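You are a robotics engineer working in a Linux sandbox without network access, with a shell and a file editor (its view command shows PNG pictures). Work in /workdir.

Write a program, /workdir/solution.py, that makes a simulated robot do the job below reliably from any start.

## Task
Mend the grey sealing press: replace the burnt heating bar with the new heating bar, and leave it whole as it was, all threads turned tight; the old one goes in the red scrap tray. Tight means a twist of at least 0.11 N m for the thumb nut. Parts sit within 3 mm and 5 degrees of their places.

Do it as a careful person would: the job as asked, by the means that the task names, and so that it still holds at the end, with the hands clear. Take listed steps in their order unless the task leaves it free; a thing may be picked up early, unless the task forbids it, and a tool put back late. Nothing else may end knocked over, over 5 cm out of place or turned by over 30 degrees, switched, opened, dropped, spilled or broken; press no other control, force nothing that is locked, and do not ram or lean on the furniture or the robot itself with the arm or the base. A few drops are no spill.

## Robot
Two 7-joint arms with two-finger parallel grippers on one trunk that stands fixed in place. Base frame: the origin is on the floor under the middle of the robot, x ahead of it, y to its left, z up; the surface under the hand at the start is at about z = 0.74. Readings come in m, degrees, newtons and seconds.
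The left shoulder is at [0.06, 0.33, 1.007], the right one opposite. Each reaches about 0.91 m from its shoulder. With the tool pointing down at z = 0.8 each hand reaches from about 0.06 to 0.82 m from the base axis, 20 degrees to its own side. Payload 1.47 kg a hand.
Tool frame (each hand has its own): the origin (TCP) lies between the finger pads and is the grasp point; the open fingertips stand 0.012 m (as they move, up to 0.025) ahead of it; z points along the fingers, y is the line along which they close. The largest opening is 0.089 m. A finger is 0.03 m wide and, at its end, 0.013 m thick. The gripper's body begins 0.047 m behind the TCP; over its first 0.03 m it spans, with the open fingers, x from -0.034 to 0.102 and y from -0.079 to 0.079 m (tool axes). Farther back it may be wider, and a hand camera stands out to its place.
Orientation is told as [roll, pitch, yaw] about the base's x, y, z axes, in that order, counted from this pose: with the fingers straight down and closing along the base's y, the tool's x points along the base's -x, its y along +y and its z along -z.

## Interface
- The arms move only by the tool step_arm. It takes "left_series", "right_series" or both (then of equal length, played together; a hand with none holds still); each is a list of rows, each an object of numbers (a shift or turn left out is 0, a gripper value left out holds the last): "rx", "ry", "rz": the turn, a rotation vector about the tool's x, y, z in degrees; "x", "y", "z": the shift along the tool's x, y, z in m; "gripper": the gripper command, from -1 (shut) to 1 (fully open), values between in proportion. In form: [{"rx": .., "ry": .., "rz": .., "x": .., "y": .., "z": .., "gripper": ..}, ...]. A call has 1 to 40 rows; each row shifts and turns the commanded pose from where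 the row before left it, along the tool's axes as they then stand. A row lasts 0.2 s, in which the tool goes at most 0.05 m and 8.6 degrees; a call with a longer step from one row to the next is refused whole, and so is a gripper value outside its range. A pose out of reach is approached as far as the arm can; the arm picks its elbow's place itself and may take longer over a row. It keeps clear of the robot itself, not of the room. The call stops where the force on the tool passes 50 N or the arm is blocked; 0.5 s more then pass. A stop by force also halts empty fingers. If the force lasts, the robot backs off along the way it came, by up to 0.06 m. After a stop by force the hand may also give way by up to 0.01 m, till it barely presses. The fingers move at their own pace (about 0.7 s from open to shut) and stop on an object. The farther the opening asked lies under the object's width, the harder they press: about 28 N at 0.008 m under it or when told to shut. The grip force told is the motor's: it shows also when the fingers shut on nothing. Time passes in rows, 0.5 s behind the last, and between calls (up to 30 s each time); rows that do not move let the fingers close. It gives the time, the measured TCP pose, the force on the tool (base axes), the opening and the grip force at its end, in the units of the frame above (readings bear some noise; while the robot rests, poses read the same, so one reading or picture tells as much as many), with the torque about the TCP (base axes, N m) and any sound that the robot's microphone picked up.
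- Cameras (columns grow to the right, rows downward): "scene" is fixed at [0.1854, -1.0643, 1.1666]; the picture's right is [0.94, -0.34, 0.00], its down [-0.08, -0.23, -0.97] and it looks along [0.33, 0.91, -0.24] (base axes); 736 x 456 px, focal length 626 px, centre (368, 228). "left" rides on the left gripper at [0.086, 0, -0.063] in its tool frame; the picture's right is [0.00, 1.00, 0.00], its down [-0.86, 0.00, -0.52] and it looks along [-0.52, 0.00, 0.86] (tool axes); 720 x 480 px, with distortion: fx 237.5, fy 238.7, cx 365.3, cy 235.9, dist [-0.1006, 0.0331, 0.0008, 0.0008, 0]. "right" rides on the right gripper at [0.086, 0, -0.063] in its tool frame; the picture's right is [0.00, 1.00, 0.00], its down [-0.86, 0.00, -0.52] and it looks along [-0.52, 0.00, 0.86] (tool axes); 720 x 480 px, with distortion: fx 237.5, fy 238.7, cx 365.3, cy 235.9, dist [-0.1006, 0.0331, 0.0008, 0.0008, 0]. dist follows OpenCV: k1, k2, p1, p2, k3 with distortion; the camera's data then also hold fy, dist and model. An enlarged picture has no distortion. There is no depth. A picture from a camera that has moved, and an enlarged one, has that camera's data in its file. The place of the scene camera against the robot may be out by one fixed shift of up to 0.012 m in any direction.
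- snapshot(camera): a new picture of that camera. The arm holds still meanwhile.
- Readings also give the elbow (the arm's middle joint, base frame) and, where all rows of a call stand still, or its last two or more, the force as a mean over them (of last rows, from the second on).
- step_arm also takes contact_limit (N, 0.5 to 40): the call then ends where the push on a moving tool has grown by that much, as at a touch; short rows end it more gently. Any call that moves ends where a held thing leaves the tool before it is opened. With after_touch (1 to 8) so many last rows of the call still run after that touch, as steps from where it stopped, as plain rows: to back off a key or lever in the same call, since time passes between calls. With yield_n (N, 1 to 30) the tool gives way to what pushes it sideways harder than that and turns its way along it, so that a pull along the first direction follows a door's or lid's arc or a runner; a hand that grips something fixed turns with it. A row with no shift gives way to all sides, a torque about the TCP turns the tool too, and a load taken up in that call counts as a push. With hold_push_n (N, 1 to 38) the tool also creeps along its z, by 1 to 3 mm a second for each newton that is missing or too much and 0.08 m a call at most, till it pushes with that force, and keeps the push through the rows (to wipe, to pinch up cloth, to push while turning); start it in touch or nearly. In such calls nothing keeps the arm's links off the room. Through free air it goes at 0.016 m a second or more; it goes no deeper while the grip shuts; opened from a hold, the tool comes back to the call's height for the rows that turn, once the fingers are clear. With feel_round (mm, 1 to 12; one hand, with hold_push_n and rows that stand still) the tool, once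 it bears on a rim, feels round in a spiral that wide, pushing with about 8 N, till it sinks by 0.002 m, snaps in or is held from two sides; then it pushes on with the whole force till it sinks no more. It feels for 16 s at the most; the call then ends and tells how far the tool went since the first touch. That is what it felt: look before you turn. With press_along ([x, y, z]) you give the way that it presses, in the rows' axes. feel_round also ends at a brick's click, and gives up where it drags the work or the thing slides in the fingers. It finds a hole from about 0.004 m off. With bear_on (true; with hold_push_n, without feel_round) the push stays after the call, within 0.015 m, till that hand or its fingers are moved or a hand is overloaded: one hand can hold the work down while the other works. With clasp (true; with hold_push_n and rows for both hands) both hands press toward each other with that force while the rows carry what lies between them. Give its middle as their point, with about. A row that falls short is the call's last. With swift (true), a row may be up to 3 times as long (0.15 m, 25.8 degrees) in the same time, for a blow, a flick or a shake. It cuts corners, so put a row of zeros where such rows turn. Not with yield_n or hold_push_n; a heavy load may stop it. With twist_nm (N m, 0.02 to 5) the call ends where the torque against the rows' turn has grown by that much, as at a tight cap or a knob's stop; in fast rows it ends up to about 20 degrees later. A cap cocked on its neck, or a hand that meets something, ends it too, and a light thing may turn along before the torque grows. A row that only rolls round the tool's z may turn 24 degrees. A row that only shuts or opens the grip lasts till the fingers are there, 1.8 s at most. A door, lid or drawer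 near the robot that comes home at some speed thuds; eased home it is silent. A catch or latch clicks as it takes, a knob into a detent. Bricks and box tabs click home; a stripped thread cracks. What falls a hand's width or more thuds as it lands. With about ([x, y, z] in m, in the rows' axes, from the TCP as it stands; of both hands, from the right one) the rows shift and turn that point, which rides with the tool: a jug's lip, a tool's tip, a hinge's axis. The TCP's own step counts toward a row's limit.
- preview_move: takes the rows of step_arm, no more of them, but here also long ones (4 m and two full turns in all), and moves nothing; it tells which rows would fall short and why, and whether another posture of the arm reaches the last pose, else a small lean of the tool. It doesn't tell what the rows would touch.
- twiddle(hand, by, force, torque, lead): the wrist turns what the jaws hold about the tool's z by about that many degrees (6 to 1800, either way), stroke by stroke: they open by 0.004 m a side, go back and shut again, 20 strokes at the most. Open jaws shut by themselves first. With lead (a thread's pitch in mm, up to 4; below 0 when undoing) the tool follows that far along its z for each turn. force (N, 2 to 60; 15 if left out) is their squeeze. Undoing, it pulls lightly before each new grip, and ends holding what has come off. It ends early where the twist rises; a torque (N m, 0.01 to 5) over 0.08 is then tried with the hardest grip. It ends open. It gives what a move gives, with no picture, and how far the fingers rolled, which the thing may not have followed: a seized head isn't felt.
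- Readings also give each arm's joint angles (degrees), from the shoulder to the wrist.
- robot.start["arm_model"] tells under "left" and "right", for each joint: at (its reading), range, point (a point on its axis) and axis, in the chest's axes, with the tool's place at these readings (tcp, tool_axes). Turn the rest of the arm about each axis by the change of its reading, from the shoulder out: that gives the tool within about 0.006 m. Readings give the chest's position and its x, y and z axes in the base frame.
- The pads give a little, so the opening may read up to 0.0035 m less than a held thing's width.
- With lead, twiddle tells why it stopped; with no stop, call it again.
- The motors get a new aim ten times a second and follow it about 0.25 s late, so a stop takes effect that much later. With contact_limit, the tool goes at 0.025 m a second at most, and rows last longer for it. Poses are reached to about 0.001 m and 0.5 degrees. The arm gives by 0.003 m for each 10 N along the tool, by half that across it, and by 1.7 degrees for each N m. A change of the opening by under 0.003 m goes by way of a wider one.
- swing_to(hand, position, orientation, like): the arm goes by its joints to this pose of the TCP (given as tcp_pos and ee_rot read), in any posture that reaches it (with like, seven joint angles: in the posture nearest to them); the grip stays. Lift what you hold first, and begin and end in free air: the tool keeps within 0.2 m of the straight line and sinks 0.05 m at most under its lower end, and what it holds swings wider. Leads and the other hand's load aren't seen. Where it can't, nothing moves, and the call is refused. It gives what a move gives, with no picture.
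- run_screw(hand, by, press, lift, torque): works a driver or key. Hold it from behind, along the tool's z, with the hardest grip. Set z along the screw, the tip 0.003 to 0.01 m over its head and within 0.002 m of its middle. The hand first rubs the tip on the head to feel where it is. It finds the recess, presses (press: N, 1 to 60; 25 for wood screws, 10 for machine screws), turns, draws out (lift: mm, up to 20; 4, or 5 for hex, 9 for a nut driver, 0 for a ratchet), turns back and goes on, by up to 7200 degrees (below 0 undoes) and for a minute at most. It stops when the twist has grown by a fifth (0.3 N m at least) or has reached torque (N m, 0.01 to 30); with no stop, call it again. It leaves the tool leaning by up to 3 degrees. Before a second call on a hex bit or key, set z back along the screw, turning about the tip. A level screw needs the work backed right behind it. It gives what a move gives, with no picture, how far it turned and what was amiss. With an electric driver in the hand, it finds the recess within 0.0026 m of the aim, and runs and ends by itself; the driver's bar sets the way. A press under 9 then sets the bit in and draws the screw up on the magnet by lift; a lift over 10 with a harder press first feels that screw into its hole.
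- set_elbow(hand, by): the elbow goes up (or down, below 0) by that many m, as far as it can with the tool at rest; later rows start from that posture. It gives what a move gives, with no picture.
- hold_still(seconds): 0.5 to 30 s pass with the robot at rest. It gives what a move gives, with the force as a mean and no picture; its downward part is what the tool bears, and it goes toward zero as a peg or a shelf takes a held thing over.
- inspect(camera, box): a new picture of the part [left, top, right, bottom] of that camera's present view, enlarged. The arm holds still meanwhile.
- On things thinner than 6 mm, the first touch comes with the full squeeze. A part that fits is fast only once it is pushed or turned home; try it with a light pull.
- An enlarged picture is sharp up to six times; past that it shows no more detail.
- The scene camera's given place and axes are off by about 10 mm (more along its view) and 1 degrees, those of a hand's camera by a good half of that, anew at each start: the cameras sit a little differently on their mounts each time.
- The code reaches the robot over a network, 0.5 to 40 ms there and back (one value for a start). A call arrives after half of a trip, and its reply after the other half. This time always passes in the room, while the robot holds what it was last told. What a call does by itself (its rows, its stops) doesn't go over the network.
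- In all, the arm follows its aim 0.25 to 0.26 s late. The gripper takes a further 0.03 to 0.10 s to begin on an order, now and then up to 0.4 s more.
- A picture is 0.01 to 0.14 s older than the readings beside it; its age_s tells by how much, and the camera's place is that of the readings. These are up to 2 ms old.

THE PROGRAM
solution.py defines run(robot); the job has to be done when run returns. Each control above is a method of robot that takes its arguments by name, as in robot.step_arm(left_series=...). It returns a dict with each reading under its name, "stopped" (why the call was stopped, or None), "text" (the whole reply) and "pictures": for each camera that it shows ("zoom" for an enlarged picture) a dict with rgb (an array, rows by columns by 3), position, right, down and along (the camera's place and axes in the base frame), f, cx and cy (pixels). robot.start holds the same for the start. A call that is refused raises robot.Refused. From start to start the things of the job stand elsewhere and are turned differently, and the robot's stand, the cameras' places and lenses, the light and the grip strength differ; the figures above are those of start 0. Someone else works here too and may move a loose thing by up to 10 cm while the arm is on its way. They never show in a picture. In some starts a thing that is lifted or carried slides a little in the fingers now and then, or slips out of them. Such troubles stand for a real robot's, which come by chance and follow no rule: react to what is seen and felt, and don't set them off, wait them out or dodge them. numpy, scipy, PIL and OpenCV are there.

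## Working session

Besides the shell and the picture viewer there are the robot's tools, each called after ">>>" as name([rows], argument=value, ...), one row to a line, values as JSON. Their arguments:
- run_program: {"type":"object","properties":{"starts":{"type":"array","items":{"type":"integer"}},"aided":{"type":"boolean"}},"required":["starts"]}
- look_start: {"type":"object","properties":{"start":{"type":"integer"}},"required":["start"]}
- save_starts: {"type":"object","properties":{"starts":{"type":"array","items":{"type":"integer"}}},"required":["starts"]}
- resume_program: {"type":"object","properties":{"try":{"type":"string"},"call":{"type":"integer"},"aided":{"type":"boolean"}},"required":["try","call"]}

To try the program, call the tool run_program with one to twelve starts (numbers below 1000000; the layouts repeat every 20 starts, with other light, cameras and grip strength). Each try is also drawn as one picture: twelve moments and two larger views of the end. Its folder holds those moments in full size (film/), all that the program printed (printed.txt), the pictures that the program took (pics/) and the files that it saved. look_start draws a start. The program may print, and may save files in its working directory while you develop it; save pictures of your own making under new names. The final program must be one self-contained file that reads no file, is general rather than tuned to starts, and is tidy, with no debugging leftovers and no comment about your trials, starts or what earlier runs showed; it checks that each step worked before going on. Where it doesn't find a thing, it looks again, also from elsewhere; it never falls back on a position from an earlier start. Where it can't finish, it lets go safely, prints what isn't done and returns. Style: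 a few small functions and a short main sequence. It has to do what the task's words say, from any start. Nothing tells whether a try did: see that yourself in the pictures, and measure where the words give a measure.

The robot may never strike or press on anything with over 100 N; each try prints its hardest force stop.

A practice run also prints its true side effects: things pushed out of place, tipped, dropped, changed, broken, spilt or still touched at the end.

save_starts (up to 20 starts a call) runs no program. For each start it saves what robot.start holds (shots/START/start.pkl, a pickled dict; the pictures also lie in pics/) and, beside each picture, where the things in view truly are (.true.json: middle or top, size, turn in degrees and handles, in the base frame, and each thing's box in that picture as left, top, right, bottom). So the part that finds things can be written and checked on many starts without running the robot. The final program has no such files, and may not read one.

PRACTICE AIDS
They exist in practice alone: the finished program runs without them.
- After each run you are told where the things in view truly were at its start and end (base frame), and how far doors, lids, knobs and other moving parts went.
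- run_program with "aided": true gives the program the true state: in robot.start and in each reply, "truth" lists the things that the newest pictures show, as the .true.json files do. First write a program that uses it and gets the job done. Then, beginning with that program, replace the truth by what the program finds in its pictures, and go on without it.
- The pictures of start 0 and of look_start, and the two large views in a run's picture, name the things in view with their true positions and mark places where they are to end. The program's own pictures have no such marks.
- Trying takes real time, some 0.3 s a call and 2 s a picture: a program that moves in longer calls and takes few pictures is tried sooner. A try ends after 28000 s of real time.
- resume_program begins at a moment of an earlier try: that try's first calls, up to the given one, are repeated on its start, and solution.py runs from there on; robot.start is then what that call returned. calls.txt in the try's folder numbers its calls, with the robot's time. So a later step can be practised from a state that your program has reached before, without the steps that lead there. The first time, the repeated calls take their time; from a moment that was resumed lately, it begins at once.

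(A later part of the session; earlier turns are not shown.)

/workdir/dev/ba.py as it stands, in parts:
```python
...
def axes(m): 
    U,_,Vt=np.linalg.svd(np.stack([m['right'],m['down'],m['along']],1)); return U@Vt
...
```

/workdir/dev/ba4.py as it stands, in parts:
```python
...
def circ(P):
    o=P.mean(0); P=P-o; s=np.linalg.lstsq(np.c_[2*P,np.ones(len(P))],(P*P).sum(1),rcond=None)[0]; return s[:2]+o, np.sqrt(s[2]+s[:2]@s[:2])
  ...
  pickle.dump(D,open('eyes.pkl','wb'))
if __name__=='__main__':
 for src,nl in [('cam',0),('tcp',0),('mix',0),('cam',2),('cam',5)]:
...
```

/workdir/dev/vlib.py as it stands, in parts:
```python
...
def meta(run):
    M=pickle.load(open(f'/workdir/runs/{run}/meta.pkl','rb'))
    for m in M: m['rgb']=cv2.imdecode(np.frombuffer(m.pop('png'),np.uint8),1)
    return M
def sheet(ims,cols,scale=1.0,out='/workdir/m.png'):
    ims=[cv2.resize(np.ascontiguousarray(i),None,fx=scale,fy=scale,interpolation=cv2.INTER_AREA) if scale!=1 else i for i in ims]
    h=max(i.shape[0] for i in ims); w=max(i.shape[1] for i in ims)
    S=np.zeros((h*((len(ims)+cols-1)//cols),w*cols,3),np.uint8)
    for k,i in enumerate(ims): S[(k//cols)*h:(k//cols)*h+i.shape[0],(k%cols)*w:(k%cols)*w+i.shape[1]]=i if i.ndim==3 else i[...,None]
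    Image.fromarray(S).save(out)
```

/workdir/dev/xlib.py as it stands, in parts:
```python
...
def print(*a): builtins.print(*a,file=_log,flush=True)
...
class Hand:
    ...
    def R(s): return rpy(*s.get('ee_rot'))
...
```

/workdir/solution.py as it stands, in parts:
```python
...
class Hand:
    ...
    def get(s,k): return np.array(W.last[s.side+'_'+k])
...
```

View /workdir/m.png

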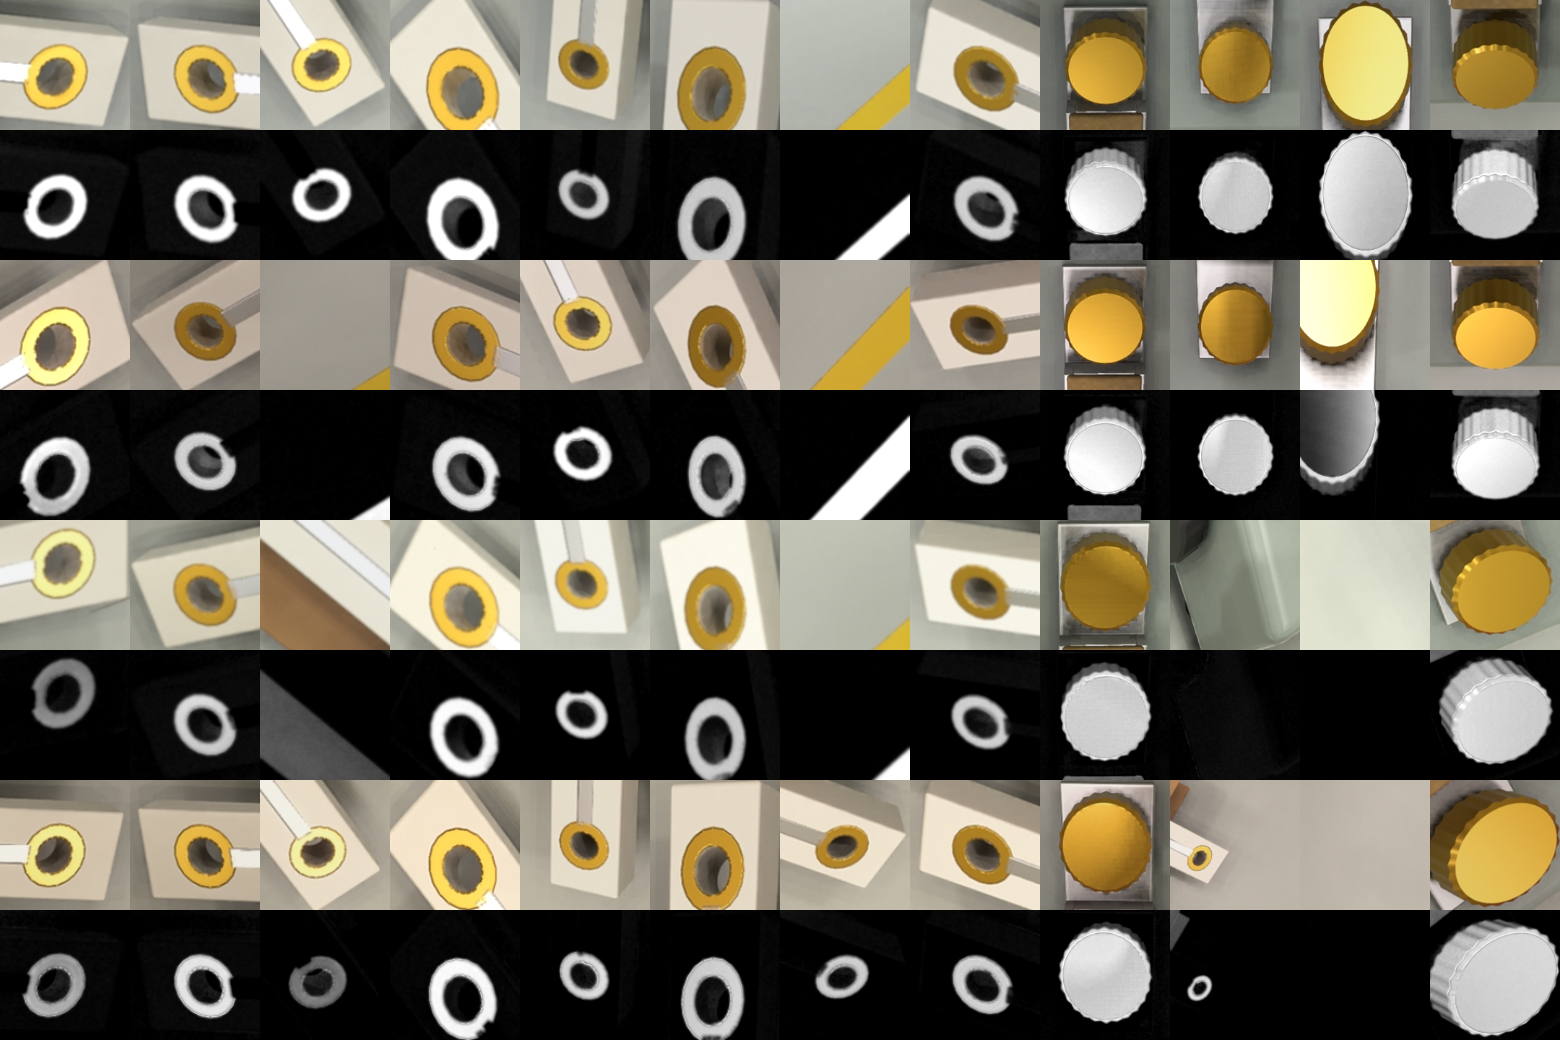

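```bash
mkdir -p /workdir/src; cd /workdir/src; cat > a_geom.py <<'EOF'
from dataclasses import dataclass

import cv2
import numpy as np
from scipy.spatial.transform import Rotation

UP = np.array([0.0, 0.0, 1.0])
TABLE = 0.74
FINGERS_DOWN = np.diag([-1.0, 1.0, -1.0, 1.0])


# ---------------------------------------------------------------- poses (4 x 4 matrices)

def pose(x=0.0, y=0.0, z=0.0, yaw=0.0):
    return rigid([x, y, z], Rotation.from_euler("z", yaw, degrees=True).as_matrix())


def rigid(position, axes):
    return np.vstack([np.column_stack([axes, position]), [0, 0, 0, 1]])


def nudge(step):
    """The pose for a shift and a rotation vector."""
    return rigid(step[:3], Rotation.from_rotvec(step[3:]).as_matrix())


def between(a, b):
    """The shift and rotation vector that lead from pose a to pose b, in a's axes."""
    change = np.linalg.inv(a) @ b
    return np.r_[change[:3, 3], Rotation.from_matrix(change[:3, :3]).as_rotvec()]


def carried(frame, points):
    return np.asarray(points) @ frame[:3, :3].T + frame[:3, 3]


def yaw_of(frame):
    return np.degrees(np.arctan2(frame[1, 0], frame[0, 0]))


def unit(vectors):
    return vectors / np.linalg.norm(vectors, axis=-1, keepdims=True)


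def corners(xs, ys, zs):
    return np.array([(x, y, z) for x in xs for y in ys for z in zs], float)

EOF
cat > /workdir/dev/fl.py <<'EOF'
import sys; sys.path.insert(0,'/workdir/dev')
from vlib import *
exec(open('/workdir/src/a_geom.py').read())
NOM=np.array([[0,1,0],[-0.8559,0,-0.5172],[-0.5172,0,0.8559]]).T
MOUNT=rigid([0.086,0,-0.063],Rotation.from_matrix(NOM).as_matrix())
cal=pickle.load(open('/workdir/dev/cal6.pkl','rb'))
F={}
for run in ['011_start1','011_start3','011_start12','011_start20']:
    M=meta(run)
    for side in('left','right'):
        F[run,side]=[{k:v for k,v in m.items() if k!='truth'} for m in M if m['tag'].startswith('fing') and m['side']==side]
pickle.dump(F,open('/workdir/dev/fing.pkl','wb'))
# silhouettes mapped into a common virtual view on the plane x=0.015 of the tool
ims=[]
for plane in (0,1):
  acc=np.zeros((700,900))
  for key,ms in F.items():
    C=MOUNT@nudge(cal[key])
    for m in ms:
        s=1 if m['tag']=='fingR' else -1
        a,b=np.meshgrid(np.arange(900)*1e-4,np.arange(700)*1e-4)
        P=np.stack([np.full_like(a,0.015),s*(0.03+a),0.02-b],-1) if plane==0 else np.stack([0.03-a,np.full_like(a,s*0.0443),0.02-b],-1)
        Q=carried(np.linalg.inv(C),P); uv=(Q[...,:2]/Q[...,2:]*m['f']+[m['cx']-.5,m['cy']-.5]).astype(np.float32)
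        acc+=cv2.remap(np.minimum(m['rgb'].max(2),90),uv[...,0],uv[...,1],cv2.INTER_LINEAR,borderValue=90)
  im=np.dstack([(acc/32*2.8).astype(np.uint8)]*3)
  im[::100,:]=im[:,::100][0,0]*0+[255,0,0]; im[:,::100]=[255,0,0]
  ims.append(im)
sheet(ims,2)
EOF
cd ../dev; python3 fl.py
```

```text
(no output)
```

View /workdir/m.png

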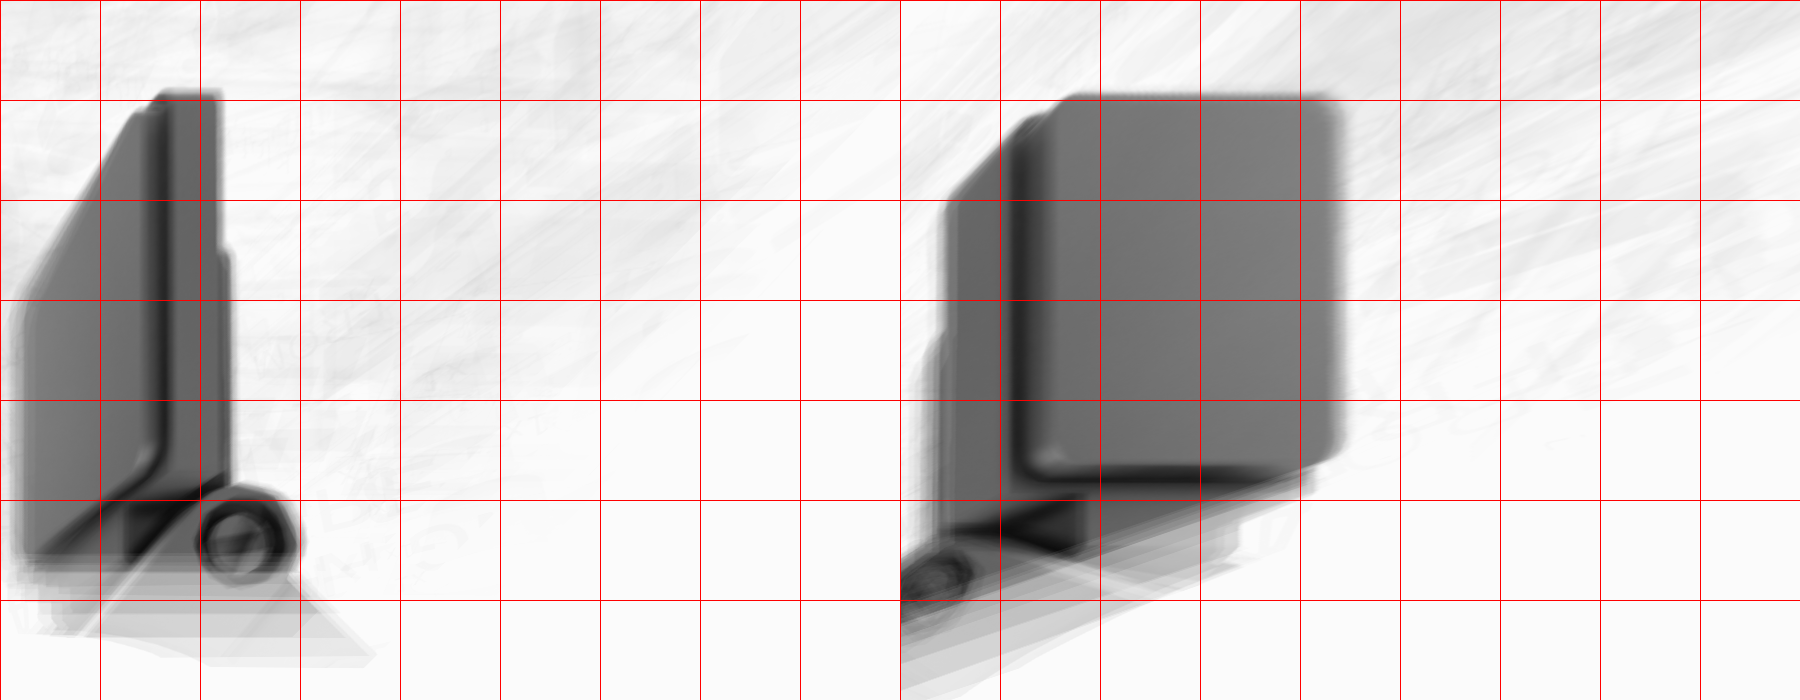

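```bash
cd /workdir/src; cat > b_view.py <<'EOF'

# ---------------------------------------------------------------- pictures

SHADES = {  # each is 0 on the bare bench and near 1 on its material
    "brass": lambda r, g, b: (g - b) / np.clip(g, 0.3, 0.8) / 0.6,
    "cloth": lambda r, g, b: np.minimum((r - b) / (r + 0.1), 2 * (g - b) / (g + 0.1)) / 0.36,
    "red": lambda r, g, b: (r - 1.3 * g) / (r + 0.1) / 0.35,
    "black": lambda r, g, b: (0.7 - np.maximum(r, g)) / 0.4,
    "green": lambda r, g, b: (g - r) / (g + 0.1) / 0.04,
    "dim": lambda r, g, b: (1.5 - g) / 1.5,
}


class View:
    """An undistorted picture, white-balanced on the bench, and its camera's pose."""

    def __init__(self, picture, camera, tint):
        self.rgb = (picture["rgb"] / tint).astype(np.float32)
        self.camera, self.eye = camera, camera[:3, 3]
        self.focal = picture["f"]
        self.centre = np.array([picture["cx"], picture["cy"]]) - 0.5
        self.clear = np.ones(self.rgb.shape[:2], np.float32)

    def pixels(self, points):
        local = carried(np.linalg.inv(self.camera), points)
        return (self.centre + self.focal * local[..., :2] / np.maximum(local[..., 2:], 1e-3)).astype(np.float32)

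    def hide(self, points):
        cv2.fillConvexPoly(self.clear, cv2.convexHull(self.pixels(points).astype(np.int32)), 0)

    def colours(self, points):
        """The colours at a 2-D array of points, and which of these are in sight."""
        at = self.pixels(points)
        return cv2.remap(self.rgb, at, None, cv2.INTER_LINEAR), cv2.remap(self.clear, at, None, cv2.INTER_LINEAR) > 0.99

    def shade(self, name, points):
        rgb, seen = self.colours(points)
        return np.clip(SHADES[name](*np.moveaxis(rgb, -1, 0)), 0, 1), seen


# ---------------------------------------------------------------- outlines and their fit to pictures

@dataclass
class Outline:
    """Points on an edge, run anticlockwise round a shade; wall is the height of the side below it."""
    shade: str
    points: np.ndarray
    tangents: np.ndarray
    wall: float = 0.0


def lines(shade, segments, wall=0.0, spacing=0.003):
    points, tangents = [], []
    for start, end in np.array(segments, float):
        count = int(np.clip(np.linalg.norm(end - start) / spacing, 4, 24))
        points += list(np.linspace(start, end, count))
        tangents += [unit(end - start)] * count
    return Outline(shade, np.array(points), np.array(tangents), wall)


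def oblong(shade, back, front, half_width, z, wall=0.0, corner=0.003):
    ring = np.array([(back, -half_width, z), (front, -half_width, z), (front, half_width, z), (back, half_width, z)])
    sides = zip(ring, np.roll(ring, -1, axis=0))
    return lines(shade, [(a + corner * unit(b - a), b - corner * unit(b - a)) for a, b in sides], wall, 0.002)


def circle(shade, x, radius, z, wall=0.0):
    angles = np.linspace(0, 2 * np.pi, 32, endpoint=False)
    spokes = np.column_stack([np.cos(angles), np.sin(angles), 0 * angles])
    return Outline(shade, [x, 0, z] + radius * spokes, np.cross(UP, spokes), wall)


def edges(outline, frame, view, reach):
    """Look across the outline for its edge: the points in sight, the ways across, the offsets, the contrasts."""
    points, tangents = carried(frame, outline.points), outline.tangents @ frame[:3, :3].T
    facing = np.sum(np.cross(tangents, frame[:3, 2]) * (view.eye - points), axis=1) > 0
    points = points - np.outer(facing * outline.wall, frame[:3, 2])
    across = unit(np.cross(points - view.eye, tangents))
    offsets = np.linspace(-1.5 * reach, 1.5 * reach, 61)
    profile, seen = view.shade(outline.shade, points[:, None] + offsets[:, None] * across[:, None])
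    fall = cv2.filter2D(profile, -1, np.array([[1, 2, 2, 1, 0, -1, -2, -2, -1]]) / 6)[:, 10:-10]
    near = fall >= 0.7 * fall.max(axis=1, keepdims=True)
    near &= np.abs(np.arange(41) - fall.argmax(axis=1)[:, None]) < 8
    offset = np.sum(near * fall * offsets[10:-10], axis=1) / np.maximum(np.sum(near * fall, axis=1), 1e-6)
    seen = seen[:, 10:-10].all(axis=1)
    return points[seen], across[seen], offset[seen], fall.max(axis=1)[seen]


def fit(outlines, views, start, freedom, reach):
    """Shift and turn a frame, by about its freedom (m, degrees), till its outlines lie on the edges.

    Returns the frame and the share of the outlines' visible points that then lie on an edge.
    """
    stiffness = 0.0003 / np.r_[freedom[:3], np.radians(freedom[3:])]
    frame, share = start, 0.0
    for reach in np.geomspace(reach, 0.001, 6):
        found = [edges(outline, frame, view, reach) for view in views for outline in outlines]
        points, across, offset, contrast = map(np.concatenate, zip(*found))
        if len(points) < 12:
            return frame, 0.0
        slopes = np.hstack([across @ frame[:3, :3], np.cross(points - frame[:3, 3], across) @ frame[:3, :3]])
        step = np.zeros(6)
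        for scale in (1.0, 0.5, 0.25, 0.15, 0.15):
            miss = offset - slopes @ step
            weight = np.clip(contrast / 0.2, 0, 1) / (1 + (miss / (scale * reach)) ** 2)
            step = np.linalg.solve(slopes.T * weight @ slopes + np.diag(stiffness ** 2),
                                   slopes.T * weight @ offset - stiffness ** 2 * between(start, frame))
        frame = frame @ nudge(step)
        share = np.mean((np.abs(offset - slopes @ step) < 0.0006) & (contrast > 0.05))
    return frame, share

EOF
cat > /workdir/dev/fl2.py <<'EOF'
from ba4 import *
exec(open('/workdir/src/a_geom.py').read()); exec(open('/workdir/src/b_view.py').read())
MOUNT=rigid([0.086,0,-0.063],Rotation.from_matrix(NOM).as_matrix())
cal=pickle.load(open('cal6.pkl','rb')); F=pickle.load(open('fing.pkl','rb'))
SHADES['finger']=lambda r,g,b:(0.62-np.maximum(r,g))/0.4
def segs(q):
    ax,ay,bx,by,cx,cz,dy,dz,ex,ey,fx,fy,fz,fr=q
    S=[[(ax,ay,-0.003),(ax,ay,0.009)],[(bx,by,-0.026),(bx,by,-0.008)],[(cx,0.051,cz),(cx,0.047,cz)],[(0.011,dy,dz),(-0.011,dy,dz)],[(ex,ey,0.006),(ex,ey,-0.022)]]
    a=np.radians([10,45,80]); K=[(fx,fy+fr*np.cos(t),fz+fr*np.sin(t)) for t in a]
    return np.array(S+[K[0:2],K[1:3]])
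def model(q,n=7):
    S=segs(q)[:n]; return lines('finger',list(S)+list(S[:,::-1]*[1,-1,1]),spacing=1e-5)
q0=np.array([0.015,0.0521,0.015,0.0532,0.015,0.0107,0.0443,0.0107,-0.0143,0.0443,0.015,0.0541,-0.0343,0.006])
keys=list(F)
def views(k,c): return [View(m,MOUNT@nudge(c),np.array([170.,170,160])) for m in F[k]]
if __name__=='__main__':
  import sys; N=int(sys.argv[1]); q=q0.copy(); C={k:cal[k].copy() for k in keys}
  E={k:np.r_[(D[k][0]-0.082*D[k][1])[:2],(D[k][0]+0.082*D[k][1])[:2]] for k in keys}
  for reach in (0.002,0.001,0.0008):
    rays={}
    for k in keys:
        o=model(q,N); R=[]
        for v in views(k,C[k]):
            P,A,off,con=edges(o,np.eye(4),v,reach); idx=np.array([np.argmin(np.linalg.norm(o.points-p,axis=1)) for p in P],int)
            ok=con>0.15; R.append((idx[ok],carried(np.linalg.inv(v.camera),P+A*off[:,None])[ok]))
        rays[k]=(np.concatenate([r[0] for r in R]),np.concatenate([r[1] for r in R]))
    def rf(o,k,c):
        T=MOUNT@nudge(c); idx,d=rays[k]; d=d@T[:3,:3].T; m=unit(np.cross(d,o.tangents[idx])); return np.sum(m*(o.points[idx]-T[:3,3]),1)*1000
    def re(k,c,e): return np.concatenate([(circ(plane(m,pts[::3],c,'mix',0.761))[0]-(e[:2] if s<0 else e[2:]))*1000 for m,s,pts in D[k][2]]+[[(np.linalg.norm(e[:2]-e[2:])-0.164)*3000]])
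    def res(x):
        o=model(x[:14],N); return np.concatenate([np.r_[rf(o,k,x[14+10*i:20+10*i])*0.5,re(k,x[14+10*i:20+10*i],x[20+10*i:24+10*i])] for i,k in enumerate(keys)]+[(x[:14]-q0)*20])
    x=np.r_[q,np.concatenate([np.r_[C[k],E[k]] for k in keys])]
    x=least_squares(res,x,loss='soft_l1',f_scale=0.1,x_scale=0.001,max_nfev=8).x
    q=x[:14]
    for i,k in enumerate(keys): C[k]=x[14+10*i:20+10*i]; E[k]=x[20+10*i:24+10*i]
  print((q*1000).round(2)); o=model(q,N)
  for k in keys:
    T,sh=fit([o],views(k,np.zeros(6)),np.eye(4),[0.01]*3+[2]*3,0.012); c=between(MOUNT,np.linalg.inv(T)@MOUNT)
    r=re(k,c,E[k])
    print(k,'joint',(C[k][:3]*1000).round(1),np.degrees(C[k][3:]).round(2),'fing rms %.3f eye rms %.3f'%(1.48*np.median(abs(rf(o,k,C[k]))),re(k,C[k],E[k]).std()),'| alone d',((c-C[k])[:3]*1000).round(2),np.degrees((c-C[k])[3:]).round(2),'share %.2f eye rms %.3f max %.2f'%(sh,np.sqrt((r[:-1]**2).mean()),abs(r[:-1]).max()))
  pickle.dump((q,C),open('fingfit.pkl','wb'))
EOF
cd ../dev; time python3 fl2.py 7; python3 fl2.py 5
```

```text
[ 17.52  50.16  10.18  56.67  17.16   8.56  43.39   9.1  -11.39  43.12  15.27  53.87 -34.26   5.87]
('011_start1', 'left') joint [ 2.6 -0.2  1.5] [-0.14 -0.23  0.41] fing rms 0.064 eye rms 0.147 | alone d [-0.16  0.07 -0.02] [ 0.06  0.08 -0.02] share 0.96 eye rms 0.247 max 0.53
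('011_start1', 'right') joint [-0.5 -3.5 -1.9] [ 0.24 -0.16  0.43] fing rms 0.066 eye rms 0.169 | alone d [ 0.59 -0.16  0.09] [-0.11 -0.26  0.1 ] share 0.94 eye rms 0.551 max 1.26
('011_start3', 'left') joint [ 1.3 -0.9  3.3] [-0.19 -0.46  0.82] fing rms 0.067 eye rms 0.126 | alone d [-0.16  0.1  -0.05] [ 0.08  0.09 -0.  ] share 0.96 eye rms 0.324 max 0.85
('011_start3', 'right') joint [-3.1  6.6 -0.4] [ 0.41  0.22 -0.14] fing rms 0.066 eye rms 0.117 | alone d [ 0.49  0.09 -0.03] [ 0.09 -0.2   0.11] share 0.93 eye rms 0.392 max 0.82
('011_start12', 'left') joint [ 4.6  1.6 -8.6] [-0.45 -0.45 -0.32] fing rms 0.056 eye rms 0.122 | alone d [-0.57  0.14 -0.08] [ 0.11  0.23 -0.1 ] share 0.97 eye rms 0.412 max 0.85
('011_start12', 'right') joint [ 3.5 -0.3 -0.8] [-0.18 -0.05  0.78] fing rms 0.074 eye rms 0.153 | alone d [-0.04  0.05 -0.02] [ 0.05 -0.02 -0.06] share 0.97 eye rms 0.304 max 0.69
('011_start20', 'left') joint [ 4.6  0.5 -2.5] [-0.58  0.25  0.03] fing rms 0.102 eye rms 0.090 | alone d [-0.11  0.18 -0.07] [ 0.14  0.06 -0.01] share 0.94 eye rms 0.408 max 0.75
('011_start20', 'right') joint [ 2.3 -2.7 -2.3] [ 0.45  0.28 -0.35] fing rms 0.059 eye rms 0.085 | alone d [0.4  0.06 0.01] [ 0.04 -0.17  0.07] share 0.95 eye rms 0.299 max 0.65
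[ 22.51  46.49  15.99  52.32  22.93   2.42  40.33   3.93  -4.12  39.89  15.    54.1  -34.3    6.  ]
('011_start1', 'left') joint [ 2.4 -0.1  1.4] [-0.13 -0.2   0.42] fing rms 0.051 eye rms 0.154 | alone d [ 1.89 -0.01  0.81] [ 0.41 -0.58  0.79] share 0.60 eye rms 1.696 max 3.36
('011_start1', 'right') joint [-0.6 -3.  -1.9] [ 0.36 -0.13  0.44] fing rms 0.052 eye rms 0.151 | alone d [12.53  1.32  3.76] [ 2.54 -3.93  4.93] share 0.61 eye rms 10.249 max 18.50
('011_start3', 'left') joint [ 1.2 -0.8  3. ] [-0.19 -0.46  0.83] fing rms 0.046 eye rms 0.162 | alone d [-1.81  0.39 -0.29] [ 0.24  0.75 -0.49] share 0.64 eye rms 1.132 max 2.94
('011_start3', 'right') joint [-2.9  6.  -0.4] [ 0.29  0.19 -0.19] fing rms 0.068 eye rms 0.147 | alone d [-2.78  0.5  -0.03] [ 0.25  1.21 -0.65] share 0.68 eye rms 1.711 max 3.16
('011_start12', 'left') joint [ 3.8  1.5 -8. ] [-0.44 -0.26 -0.39] fing rms 0.046 eye rms 0.201 | alone d [ 2.11 -1.98  4.49] [ 0.45 -0.63  0.89] share 0.64 eye rms 2.580 max 4.64
('011_start12', 'right') joint [ 2.7 -0.2 -0.8] [-0.16  0.21  0.68] fing rms 0.048 eye rms 0.128 | alone d [0.25 0.01 0.02] [ 0.03 -0.13  0.01] share 0.65 eye rms 0.310 max 0.58
('011_start20', 'left') joint [ 4.1  0.5 -2.4] [-0.57  0.36  0.02] fing rms 0.082 eye rms 0.113 | alone d [ 0.95 -1.49  2.94] [ 0.23 -0.52  0.04] share 0.60 eye rms 1.563 max 3.10
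('011_start20', 'right') joint [ 1.9 -2.3 -2.3] [ 0.53  0.36 -0.35] fing rms 0.054 eye rms 0.086 | alone d [ 1.11 -3.97  6.61] [-0.04 -0.42  0.33] share 0.62 eye rms 2.222 max 3.91
real	1m59.243s
user	1m59.224s
sys	0m0.485s
```

```bash
cd /workdir/dev; cat > fl3.py <<'EOF'
from fl2 import *
import sys
from scipy.sparse import lil_matrix
q,C=pickle.load(open('fingfit.pkl','rb'))
try: rays,eyes=pickle.load(open('rays.pkl','rb'))
except:
  rays={}; eyes={}
  for k in keys:
    o=model(q0); T,sh=fit([o],views(k,cal[k]),np.eye(4),[0.01]*3+[2]*3,0.003); R=[]
    for v in views(k,cal[k]):
        P,A,off,con=edges(o,T,v,0.0008); idx=np.array([np.argmin(np.linalg.norm(carried(T,o.points)-p,axis=1)) for p in P],int)
        ok=con>0.15; d=carried(np.linalg.inv(v.camera),P+A*off[:,None])[ok]; R.append((idx[ok],d/d[:,2:]))
    rays[k]=(np.concatenate([r[0] for r in R]),np.concatenate([r[1] for r in R]))
    E=[]
    for m,s,pts in D[k][2]:
        c=np.r_[circ(plane(m,pts,cal[k],'mix',0.761))[0],0.761]; p,A=cam(m,'mix'); T=rigid(p,A); d=carried(np.linalg.inv(T@nudge(cal[k])),c)
        E.append((T,s,d/d[2],rigid(m['position'],A),rigid(cam(m,'tcp')[0],cam(m,'tcp')[1])))
    eyes[k]=E
  pickle.dump((rays,eyes),open('rays.pkl','wb'))
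def lens(d,L):
    r2=(d[:,:2]**2).sum(1,keepdims=True); return np.c_[d[:,:2]*(1+L[0]+L[3]*r2)+L[1:3],np.ones(len(d))]
def rf(o,k,c,L):
    T=MOUNT@nudge(c); idx,d=rays[k]; d=lens(d,L)@T[:3,:3].T; m=unit(np.cross(d,o.tangents[idx])); return np.sum(m*(o.points[idx]-T[:3,3]),1)*1000
def re(k,c,L,src=0):
    T=np.array([e[src] for e in eyes[k]])@nudge(c); s=np.array([e[1] for e in eyes[k]]); d=np.einsum('nij,nj->ni',T[:,:3,:3],lens(np.array([e[2] for e in eyes[k]]),L))
    P=(T[:,:3,3]+d*((0.761-T[:,2,3])/d[:,2])[:,None])[:,:2]; a,b=P[s<0].mean(0),P[s>0].mean(0)
    return np.r_[(P[s<0]-a).ravel(),(P[s>0]-b).ravel(),(np.linalg.norm(a-b)-0.164)*3]*1000
if __name__=='__main__':
 for name,we,wl,src in [('fingers only',0,[1e4]*4,0),('fingers only+lens',0,[10]*4,0),('joint',1,[1e4]*4,0),('joint cam',1,[1e4]*4,3),('joint tcp',1,[1e4]*4,4),('joint f',1,[1,1e4,1e4,1e4],0),('joint c',1,[1e4,1,1,1e4],0),('joint all',1,[1]*4,0)]:
    def res(x):
        o=model(x[:14]); return np.concatenate([np.r_[rf(o,k,x[14+10*i:20+10*i],x[20+10*i:24+10*i]),we*re(k,x[14+10*i:20+10*i],x[20+10*i:24+10*i],src)*0.5,x[20+10*i:24+10*i]*wl] for i,k in enumerate(keys)]+[(x[:14]-q0)*(1000 if not we else 300)])
    x=np.r_[q0,np.concatenate([np.r_[cal[k],0,0,0,0] for k in keys])]
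    x=least_squares(res,x,loss='soft_l1',f_scale=0.1,x_scale=0.001,max_nfev=12).x; o=model(x[:14])
    print(name,(x[:14]*1000).round(2))
    X=x[14:].reshape(8,10)
    print('  fing',np.array([1.48*np.median(abs(rf(o,k,c[:6],c[6:]))) for k,c in zip(keys,X)]).round(3),'eye',np.array([re(k,c[:6],c[6:],src)[:-1].std() for k,c in zip(keys,X)]).round(2))
    if min(wl)<100: print(X[:,6:].T.round(4))
EOF
time python3 fl3.py
```

```text
fingers only [ 16.53  50.75   9.23  57.2   15.68  10.48  43.8   10.39 -12.83  43.66  14.59  54.08 -33.6    6.1 ]
  fing [0.06  0.061 0.065 0.056 0.056 0.054 0.097 0.05 ] eye [0.2  0.27 0.18 0.15 0.17 0.24 0.17 0.14]
fingers only+lens [ 14.67  51.32   7.94  57.33  13.36  10.52  44.74  10.73 -15.81  44.49  13.76  53.92 -34.94   5.94]
  fing [0.061 0.049 0.059 0.05  0.048 0.054 0.091 0.044] eye [0.63 0.53 0.5  0.92 0.69 0.44 0.6  0.3 ]
[[-0.0015  0.003   0.0012  0.0002  0.0038  0.0008 -0.0045 -0.0006]
 [ 0.0048 -0.0042  0.0037 -0.0066  0.0075 -0.0001  0.0051 -0.0028]
 [-0.0017 -0.0032 -0.0054  0.0014 -0.0017 -0.0021  0.0035 -0.0016]
 [ 0.0005  0.0011  0.0009  0.0012 -0.002   0.0012 -0.0004 -0.0001]]
joint [ 17.89  49.61  10.48  56.11  16.92   8.42  42.81   8.18 -10.87  42.7   15.57  53.44 -34.38   5.57]
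  fing [0.051 0.052 0.064 0.054 0.05  0.048 0.102 0.052] eye [0.19 0.26 0.18 0.13 0.16 0.2  0.12 0.15]
joint cam [ 16.83  50.02   9.55  56.42  15.7    9.7   43.15   9.3  -11.93  42.95  15.54  52.95 -34.18   5.71]
  fing [0.059 0.054 0.06  0.065 0.051 0.049 0.102 0.049] eye [0.29 0.2  0.26 1.38 0.28 0.31 0.29 0.14]
joint tcp [ 17.97  49.48  10.54  55.98  17.     8.24  42.69   7.99 -10.74  42.6   15.56  53.39 -34.39   5.52]
  fing [0.052 0.053 0.065 0.055 0.05  0.05  0.104 0.051] eye [0.16 0.24 0.19 0.16 0.18 0.25 0.13 0.21]
joint f [ 19.19  48.6   11.99  54.92  18.28   7.21  42.03   7.14  -9.02  41.86  17.12  52.35 -34.54   5.22]
  fing [0.052 0.054 0.061 0.053 0.049 0.044 0.096 0.049] eye [0.19 0.25 0.19 0.13 0.17 0.21 0.1  0.16]
[[ 0.0024  0.0054  0.0021  0.0028  0.0056  0.0028 -0.0002  0.0029]
 [ 0.     -0.      0.     -0.      0.     -0.      0.     -0.    ]
 [ 0.     -0.     -0.      0.      0.     -0.      0.      0.    ]
 [-0.     -0.     -0.      0.      0.     -0.     -0.     -0.    ]]
joint c [ 18.37  49.2   11.18  55.52  17.25   8.17  42.59   8.01 -10.4   42.45  16.1   53.03 -34.34   5.43]
  fing [0.05  0.053 0.06  0.053 0.046 0.048 0.101 0.047] eye [0.22 0.3  0.21 0.18 0.21 0.22 0.16 0.19]
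[[-0.      0.      0.     -0.      0.      0.     -0.     -0.    ]
 [ 0.0023 -0.0014  0.0016 -0.0036  0.0037 -0.0006  0.0013 -0.0025]
 [ 0.0012  0.0008 -0.0011  0.0017  0.0029  0.0006  0.0036  0.002 ]
 [-0.     -0.     -0.      0.     -0.     -0.      0.     -0.    ]]
joint all [ 18.26  49.4   11.1   55.69  17.15   8.43  42.68   8.09 -10.57  42.6   15.79  53.23 -34.19   5.66]
  fing [0.051 0.054 0.061 0.053 0.044 0.051 0.09  0.045] eye [0.2  0.28 0.22 0.17 0.19 0.21 0.14 0.19]
[[ 0.0013  0.0049  0.004   0.0018  0.0041  0.0031 -0.0045  0.0004]
 [ 0.0024 -0.0015  0.0017 -0.0036  0.0037 -0.0003  0.0018 -0.0023]
 [ 0.0012 -0.0009 -0.0028  0.0006  0.0014 -0.0005  0.0078  0.0023]
 [-0.0025 -0.0029 -0.0025 -0.     -0.0009 -0.0018 -0.003  -0.003 ]]
real	1m29.361s
user	1m40.043s
sys	0m0.678s
```

```bash
cd /workdir/dev; cat > fl4.py <<'EOF'
from fl3 import *
for q in ([16.53,50.75,9.23,57.2,15.68,10.48,43.8,10.39,-12.83,43.66,14.59,54.08,-33.6,6.1],[17.89,49.61,10.48,56.11,16.92,8.42,42.81,8.18,-10.87,42.7,15.57,53.44,-34.38,5.57]):
  o=model(np.array(q)/1000); print(segs(np.array(q)/1000).round(4).tolist())
  for k in keys:
    out=[]
    for sub in (slice(0,2),slice(2,4)):
        V=views(k,np.zeros(6))[sub]
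        T,sh=fit([o],V,np.eye(4),[0.01]*3+[2]*3,0.012)
        T,sh=fit([o],V,T,[0.01]*3+[2]*3,0.001); c=between(MOUNT,np.linalg.inv(T)@MOUNT); r=re(k,c,np.zeros(4))
        out.append('%s %s sh %.2f rms %.2f len %.2f'%((c[:3]*1000).round(1),np.degrees(c[3:]).round(2),sh,r[:-1].std(),r[-1]/3))
    print(k[0][9:],k[1][0],' | '.join(out))
EOF
python3 fl4.py
```

```text
[[[0.0165, 0.0508, -0.003], [0.0165, 0.0508, 0.009]], [[0.0092, 0.0572, -0.026], [0.0092, 0.0572, -0.008]], [[0.0157, 0.051, 0.0105], [0.0157, 0.047, 0.0105]], [[0.011, 0.0438, 0.0104], [-0.011, 0.0438, 0.0104]], [[-0.0128, 0.0437, 0.006], [-0.0128, 0.0437, -0.022]], [[0.0146, 0.0601, -0.0325], [0.0146, 0.0584, -0.0293]], [[0.0146, 0.0584, -0.0293], [0.0146, 0.0551, -0.0276]]]
1 l [ 2.6 -0.4  2.2] [-0.17 -0.22  0.42] sh 0.96 rms 0.21 len -0.39 | [ 2.2 -0.2  2.1] [-0.02 -0.06  0.36] sh 0.99 rms 0.29 len -0.42
1 r [ 0.1 -3.8 -1.2] [ 0.15 -0.45  0.53] sh 0.95 rms 0.40 len -0.32 | [ 0.1 -3.8 -1.2] [ 0.19 -0.42  0.54] sh 0.96 rms 0.33 len -0.36
3 l [ 1. -1.  4.] [-0.16 -0.31  0.8 ] sh 0.99 rms 0.23 len -0.34 | [ 1.3 -0.7  3.7] [ 0.01 -0.44  0.84] sh 0.96 rms 0.36 len -0.23
3 r [-5.2  5.9  0.5] [-0.19  1.04 -0.64] sh 0.96 rms 1.27 len -0.02 | [-2.5  6.5  0.2] [ 0.43 -0.05 -0.01] sh 0.99 rms 0.20 len -0.41
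12 l [ 3.9  1.4 -8.1] [-0.46 -0.17 -0.45] sh 0.99 rms 0.25 len -0.49 | [ 4.   1.6 -8.1] [-0.36 -0.21 -0.42] sh 0.99 rms 0.29 len -0.45
12 r [ 3.4 -0.5 -0.2] [-0.19 -0.    0.69] sh 0.99 rms 0.19 len -0.34 | [ 3.6 -0.4 -0.2] [-0.12 -0.11  0.74] sh 0.98 rms 0.26 len -0.29
20 l [ 4.7  0.7 -1.9] [-0.39  0.24  0.05] sh 0.93 rms 0.31 len -0.54 | [ 4.2  0.3 -1.9] [-0.62  0.44 -0.04] sh 0.97 rms 0.24 len -0.56
20 r [ 2.7 -2.8 -1.7] [ 0.52  0.1  -0.28] sh 0.95 rms 0.20 len -0.40 | [ 2.6 -2.8 -1.7] [ 0.49  0.15 -0.31] sh 0.99 rms 0.16 len -0.43
[[[0.0179, 0.0496, -0.003], [0.0179, 0.0496, 0.009]], [[0.0105, 0.0561, -0.026], [0.0105, 0.0561, -0.008]], [[0.0169, 0.051, 0.0084], [0.0169, 0.047, 0.0084]], [[0.011, 0.0428, 0.0082], [-0.011, 0.0428, 0.0082]], [[-0.0109, 0.0427, 0.006], [-0.0109, 0.0427, -0.022]], [[0.0156, 0.0589, -0.0334], [0.0156, 0.0574, -0.0304]], [[0.0156, 0.0574, -0.0304], [0.0156, 0.0544, -0.0289]]]
1 l [2.6 0.3 1.7] [-0.03 -0.23  0.41] sh 0.92 rms 0.18 len 0.02 | [2.3 0.5 1.6] [ 0.12 -0.1   0.38] sh 0.97 rms 0.34 len -0.01
1 r [ 0.1 -3.1 -1.7] [ 0.28 -0.44  0.52] sh 0.92 rms 0.39 len 0.06 | [ 0.  -3.1 -1.6] [ 0.32 -0.4   0.52] sh 0.94 rms 0.31 len 0.02
3 l [ 0.9 -0.3  3.4] [-0.03 -0.29  0.77] sh 0.96 rms 0.25 len 0.11 | [ 1.3 -0.1  3.2] [ 0.16 -0.45  0.85] sh 0.94 rms 0.50 len 0.20
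3 r [-5.2  6.6  0. ] [ 0.04  1.07 -0.65] sh 0.96 rms 0.99 len 0.24 | [-2.5  7.2 -0.3] [ 0.64 -0.04 -0.  ] sh 0.97 rms 0.30 len -0.14
12 l [ 4.   2.2 -8.4] [-0.29 -0.21 -0.43] sh 0.96 rms 0.22 len -0.18 | [ 4.1  2.3 -8.4] [-0.18 -0.27 -0.39] sh 0.96 rms 0.34 len -0.13
12 r [ 3.3  0.2 -0.6] [-0.05 -0.02  0.7 ] sh 0.96 rms 0.23 len 0.04 | [ 3.5  0.3 -0.7] [ 0.05 -0.11  0.74] sh 0.96 rms 0.36 len 0.09
20 l [ 4.6  1.4 -2.4] [-0.22  0.22  0.05] sh 0.91 rms 0.45 len -0.16 | [ 4.1  1.  -2.3] [-0.43  0.46 -0.06] sh 0.95 rms 0.21 len -0.19
20 r [ 2.7 -2.  -2.2] [ 0.65  0.09 -0.27] sh 0.92 rms 0.26 len -0.04 | [ 2.5 -2.1 -2.1] [ 0.63  0.15 -0.31] sh 0.95 rms 0.21 len -0.07
```

```bash
cd /workdir/src; sed -i '/^FINGERS_DOWN/d' a_geom.py; cat > d_hand.py <<'EOF'

# ---------------------------------------------------------------- the hands

class Trouble(Exception):
    """A step did not work."""


OPEN = 0.089
FINGERTIP = 0.026  # ahead of the TCP, with the fingers nearly shut
TRAVEL = 0.90  # the TCP's height at which the fingers clear everything on the bench
TOOL_AXES = np.array([-1, 1, -1, -1, 1, -1])  # a hand's frame here has z up and x the way its camera looks
MOUNT = rigid([-0.086, 0, 0.063], Rotation.from_matrix([[0, 0.8559, 0.5172], [1, 0, 0], [0, 0.5172, -0.8559]]).as_matrix())
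FINGER_EDGES = np.array([  # the silhouette of one open finger, as its camera sees it
    [(-0.0179, 0.0496, 0.003), (-0.0179, 0.0496, -0.009)], [(-0.0105, 0.0561, 0.026), (-0.0105, 0.0561, 0.008)],
    [(-0.0169, 0.0510, -0.0084), (-0.0169, 0.0470, -0.0084)], [(-0.011, 0.0428, -0.0082), (0.011, 0.0428, -0.0082)],
    [(0.0109, 0.0427, -0.006), (0.0109, 0.0427, 0.022)], [(-0.0156, 0.0589, 0.0334), (-0.0156, 0.0574, 0.0304)],
    [(-0.0156, 0.0574, 0.0304), (-0.0156, 0.0544, 0.0289)]])


class Hand:
    def __init__(self, robot, side):
        self.robot, self.side, self.sign = robot, side, 1 if side == "left" else -1
        self.shoulder = np.array([0.06, 0.33 * self.sign])
        self.lens = robot.start["pictures"][side]
        self.mount, self.tint = MOUNT, np.full(3, 170.0)
        self.read(robot.start)
        self.aim = self.pose

    def read(self, reply):
        position, angles, self.force, self.width = (
            np.array(reply[f"{self.side}_{name}"]) for name in ("tcp_pos", "ee_rot", "contact_force", "gripper_width"))
        self.pose = rigid(position, Rotation.from_euler("xyz", angles, degrees=True).as_matrix())

    def play(self, steps, **options):
        """Play steps (shift and rotation vector each); returns why they were stopped, if they were."""
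        rows = [dict(zip(("x", "y", "z", "rx", "ry", "rz"), (np.r_[s[:3], np.degrees(s[3:])] * TOOL_AXES).tolist()))
                for s in steps]
        reply = self.robot.step_arm(**{f"{self.side}_series": rows}, **options)
        self.read(reply)
        for step in steps:
            self.aim = self.aim @ nudge(step)
        if reply["stopped"] or "hold_push_n" in options:
            self.aim = self.pose
        return reply["stopped"]

    def grip(self, width):
        self.read(self.robot.step_arm(**{f"{self.side}_series": [{"gripper": 2 * width / OPEN - 1}]}))

    def slide(self, target, pace=0.04, turn=8.0, **options):
        """Go straight to a pose, by pace (m) and turn (degrees) a row; returns why it was stopped, if it was."""
        way = between(self.aim, target)
        count = int(max(np.linalg.norm(way[:3]) / pace, np.degrees(np.linalg.norm(way[3:])) / turn)) + 1
        path = [self.aim @ nudge(way * i / count) for i in range(count + 1)]
        steps = [between(a, b) for a, b in zip(path, path[1:])]
        for first in range(0, count, 40):
            if stopped := self.play(steps[first:first + 40], **options):
                return stopped
        return None

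    def go(self, target, pace=0.04, **options):
        stopped = self.slide(target, pace, **options)
        if stopped or np.linalg.norm(between(self.pose, target)[:3]) > 0.008:
            self.aim = self.pose
            raise Trouble(f"the {self.side} hand fell short: {stopped or 'out of reach'}")
        self.aim = self.aim @ nudge(0.2 * between(self.aim, self.pose))

    def settle(self, target, within=0.0005):
        """Go to a pose nearby, and take out what the joints' friction leaves."""
        for _ in range(6):
            self.go(target, 0.01)
            miss = between(self.pose, target)
            if max(np.abs(miss[:3]).max(), 0.1 * abs(miss[5])) < within:
                break
            self.aim = self.aim @ nudge(0.5 * between(self.aim, self.pose))

    def wind(self, frame):
        """A yaw, counted the way in which this wrist can turn far."""
        return (self.sign * yaw_of(frame) + 30) % 360 - 30

    def reach(self, frame):
        return np.linalg.norm(frame[:2, 3] - self.shoulder)

    def travel(self, target, pace=0.04):
        """Rise, cross over to above a pose, and make wide turns well short of what stands behind the press."""
        (x0, y0, z0), (x1, y1, z1) = self.aim[:3, 3], target[:3, 3]
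        start, end, z = self.wind(self.aim), self.wind(target), max(TRAVEL, z1)
        stations = [(x0, y0, max(z0, z), start)]
        if abs(end - start) > 20:
            ends = (min(x0, 0.5), y0, z, start), (min(x1, 0.5), y1, z, end)
            stations += list(np.linspace(*ends, 2 + int(abs(end - start) / 150)))
        for x, y, height, wind in stations:
            station = pose(x, y, height, self.sign * wind)
            if np.linalg.norm(between(self.aim, station)) > 0.01:
                self.go(station, pace)
        self.go(pose(z=z - z1) @ target, pace)

    def withdraw(self):
        if self.pose[2, 3] < 1.06 or abs(self.pose[1, 3]) < 0.4:
            self.travel(pose(0.38, 0.42 * self.sign, 1.08, 30 * self.sign))

    def view(self, box):
        """An enlarged picture of a box of the camera's view, with the gripper marked as hiding what is behind it."""
        picture = self.robot.inspect(camera=self.side, box=[int(side) for side in box])["pictures"]["zoom"]
        axes = Rotation.from_matrix(np.column_stack([picture[name] for name in ("right", "down", "along")]))
        self.pose = rigid(self.pose[:3, 3], axes.as_matrix() @ MOUNT[:3, :3].T)
        return View(picture, self.pose @ self.mount, self.tint)

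    def rest(self):
        self.read(self.robot.hold_still(seconds=0.5))

    def look_at(self, point, radius):
        """A view of a ball about a point."""
        x, y, depth = carried(np.linalg.inv(self.pose @ self.mount), point)
        spread = (x * x + y * y) / depth ** 2
        scale = self.lens["f"] * (1 + self.lens["dist"][0] * spread + self.lens["dist"][1] * spread ** 2) / depth
        half = np.clip(scale * radius * np.sqrt(1 + spread), 40, 240) * np.array([1.5, 1])
        middle = np.clip([self.lens["cx"] + scale * x, self.lens["cy"] + scale * y], half, [720, 480] - half)
        return self.view([*(middle - half), *(middle + half)])

EOF
cd ../dev; cat > hook.py <<'EOF'

# ---- dev hook
import pickle, builtins
_log = open('log.txt', 'w')
def log(*a): builtins.print(*a, file=_log, flush=True)
np.set_printoptions(precision=4, suppress=True, linewidth=200)
class Spy:
    def __init__(s, robot): s.robot, s.start, s.Refused, s.n, s.pics, s.last, s.tag, s.truth = robot, robot.start, robot.Refused, 0, [], robot.start, '', robot.start.get('truth')
    def __getattr__(s, name):
        def call(**k):
            s.n += 1; r = getattr(s.robot, name)(**k)
            if 'time_s' in r: s.last = r
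            if r.get('truth'): s.truth = r['truth']
            if name == 'inspect':
                pic = dict(r['pictures']['zoom']); pic.pop('rgb'); side = k['camera']
                s.pics.append(dict(pic, n=s.n, tag=s.tag, side=side, box=k['box'], p=s.last.get(side + '_tcp_pos'), rot=s.last.get(side + '_ee_rot'), w=s.last.get(side + '_gripper_width'), truth=r.get('truth')))
                pickle.dump(s.pics, open('pics.pkl', 'wb'))
            elif name == 'step_arm':
                side = 'left' if 'left_series' in k else 'right'; g = lambda n: np.array(r[side + '_' + n]); rows = k[side + '_series']
                opt = {a: b for a, b in k.items() if 'series' not in a}
                extra = [l for l in r['text'].split('\n') if not l.startswith(('left_', 'right_', 'chest', 'time', 'stopped')) and 'joints allow' not in l]
                log(f"  #{s.n} t={r['time_s']} {side[0]} {len(rows)}{' g' if 'gripper' in rows[0] else ''} {opt or ''} p={g('tcp_pos')} r={g('ee_rot')} F={g('contact_force')} w={g('gripper_width')} {'STOP ' + r['stopped'][:90] if r['stopped'] else ''} {extra or ''}")
            return r
        return call
EOF
cat > d1.py <<'EOF'
def run(robot):
    robot = Spy(robot); hands = [Hand(robot, s) for s in ('left', 'right')]
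    bar = [t for t in robot.start['truth'] if t['name'] == 'new heating bar'][0]; B = pose(*bar['centre'][:2], 0.761, bar['yaw'])
    for h in hands: h.go(pose(0.52, 0.2 * h.sign, 1.08))
    for h in hands:
        h.rest(); robot.tag = 'survey'; h.view([120, 0, 600, 320]); robot.tag = 'full'; h.view([0, 0, 720, 480])
        robot.tag = 'fing'; h.view([20, 260, 350, 480]); h.view([380, 260, 710, 480])
    for h in hands: h.withdraw()
    for h in hands:
        h.rest(); robot.tag = 'fing'; h.view([20, 260, 350, 480]); h.view([380, 260, 710, 480])
        if h.reach(B) > 0.67: continue
        for k, (wind, z) in enumerate([(0, 0.9), (90, 0.9), (170, 0.9), (260, 0.95)]):
            h.travel(pose(*B[:2, 3], z, h.sign * wind) @ pose(0.03)); h.rest()
            for e in (-1, 1): robot.tag = f'eye{e}'; h.look_at(carried(B, [0.082 * e, 0, 0]), 0.025)
            if k == 0: robot.tag = 'fing'; h.view([20, 260, 350, 480]); h.view([380, 260, 710, 480])
        h.withdraw()
EOF
cat ../src/a_geom.py ../src/b_view.py ../src/d_hand.py hook.py d1.py > ../solution.py; python3 -c "import sys; sys.path.insert(0,'..'); import solution"; rm -f log.txt
```

```text
(no output)
```

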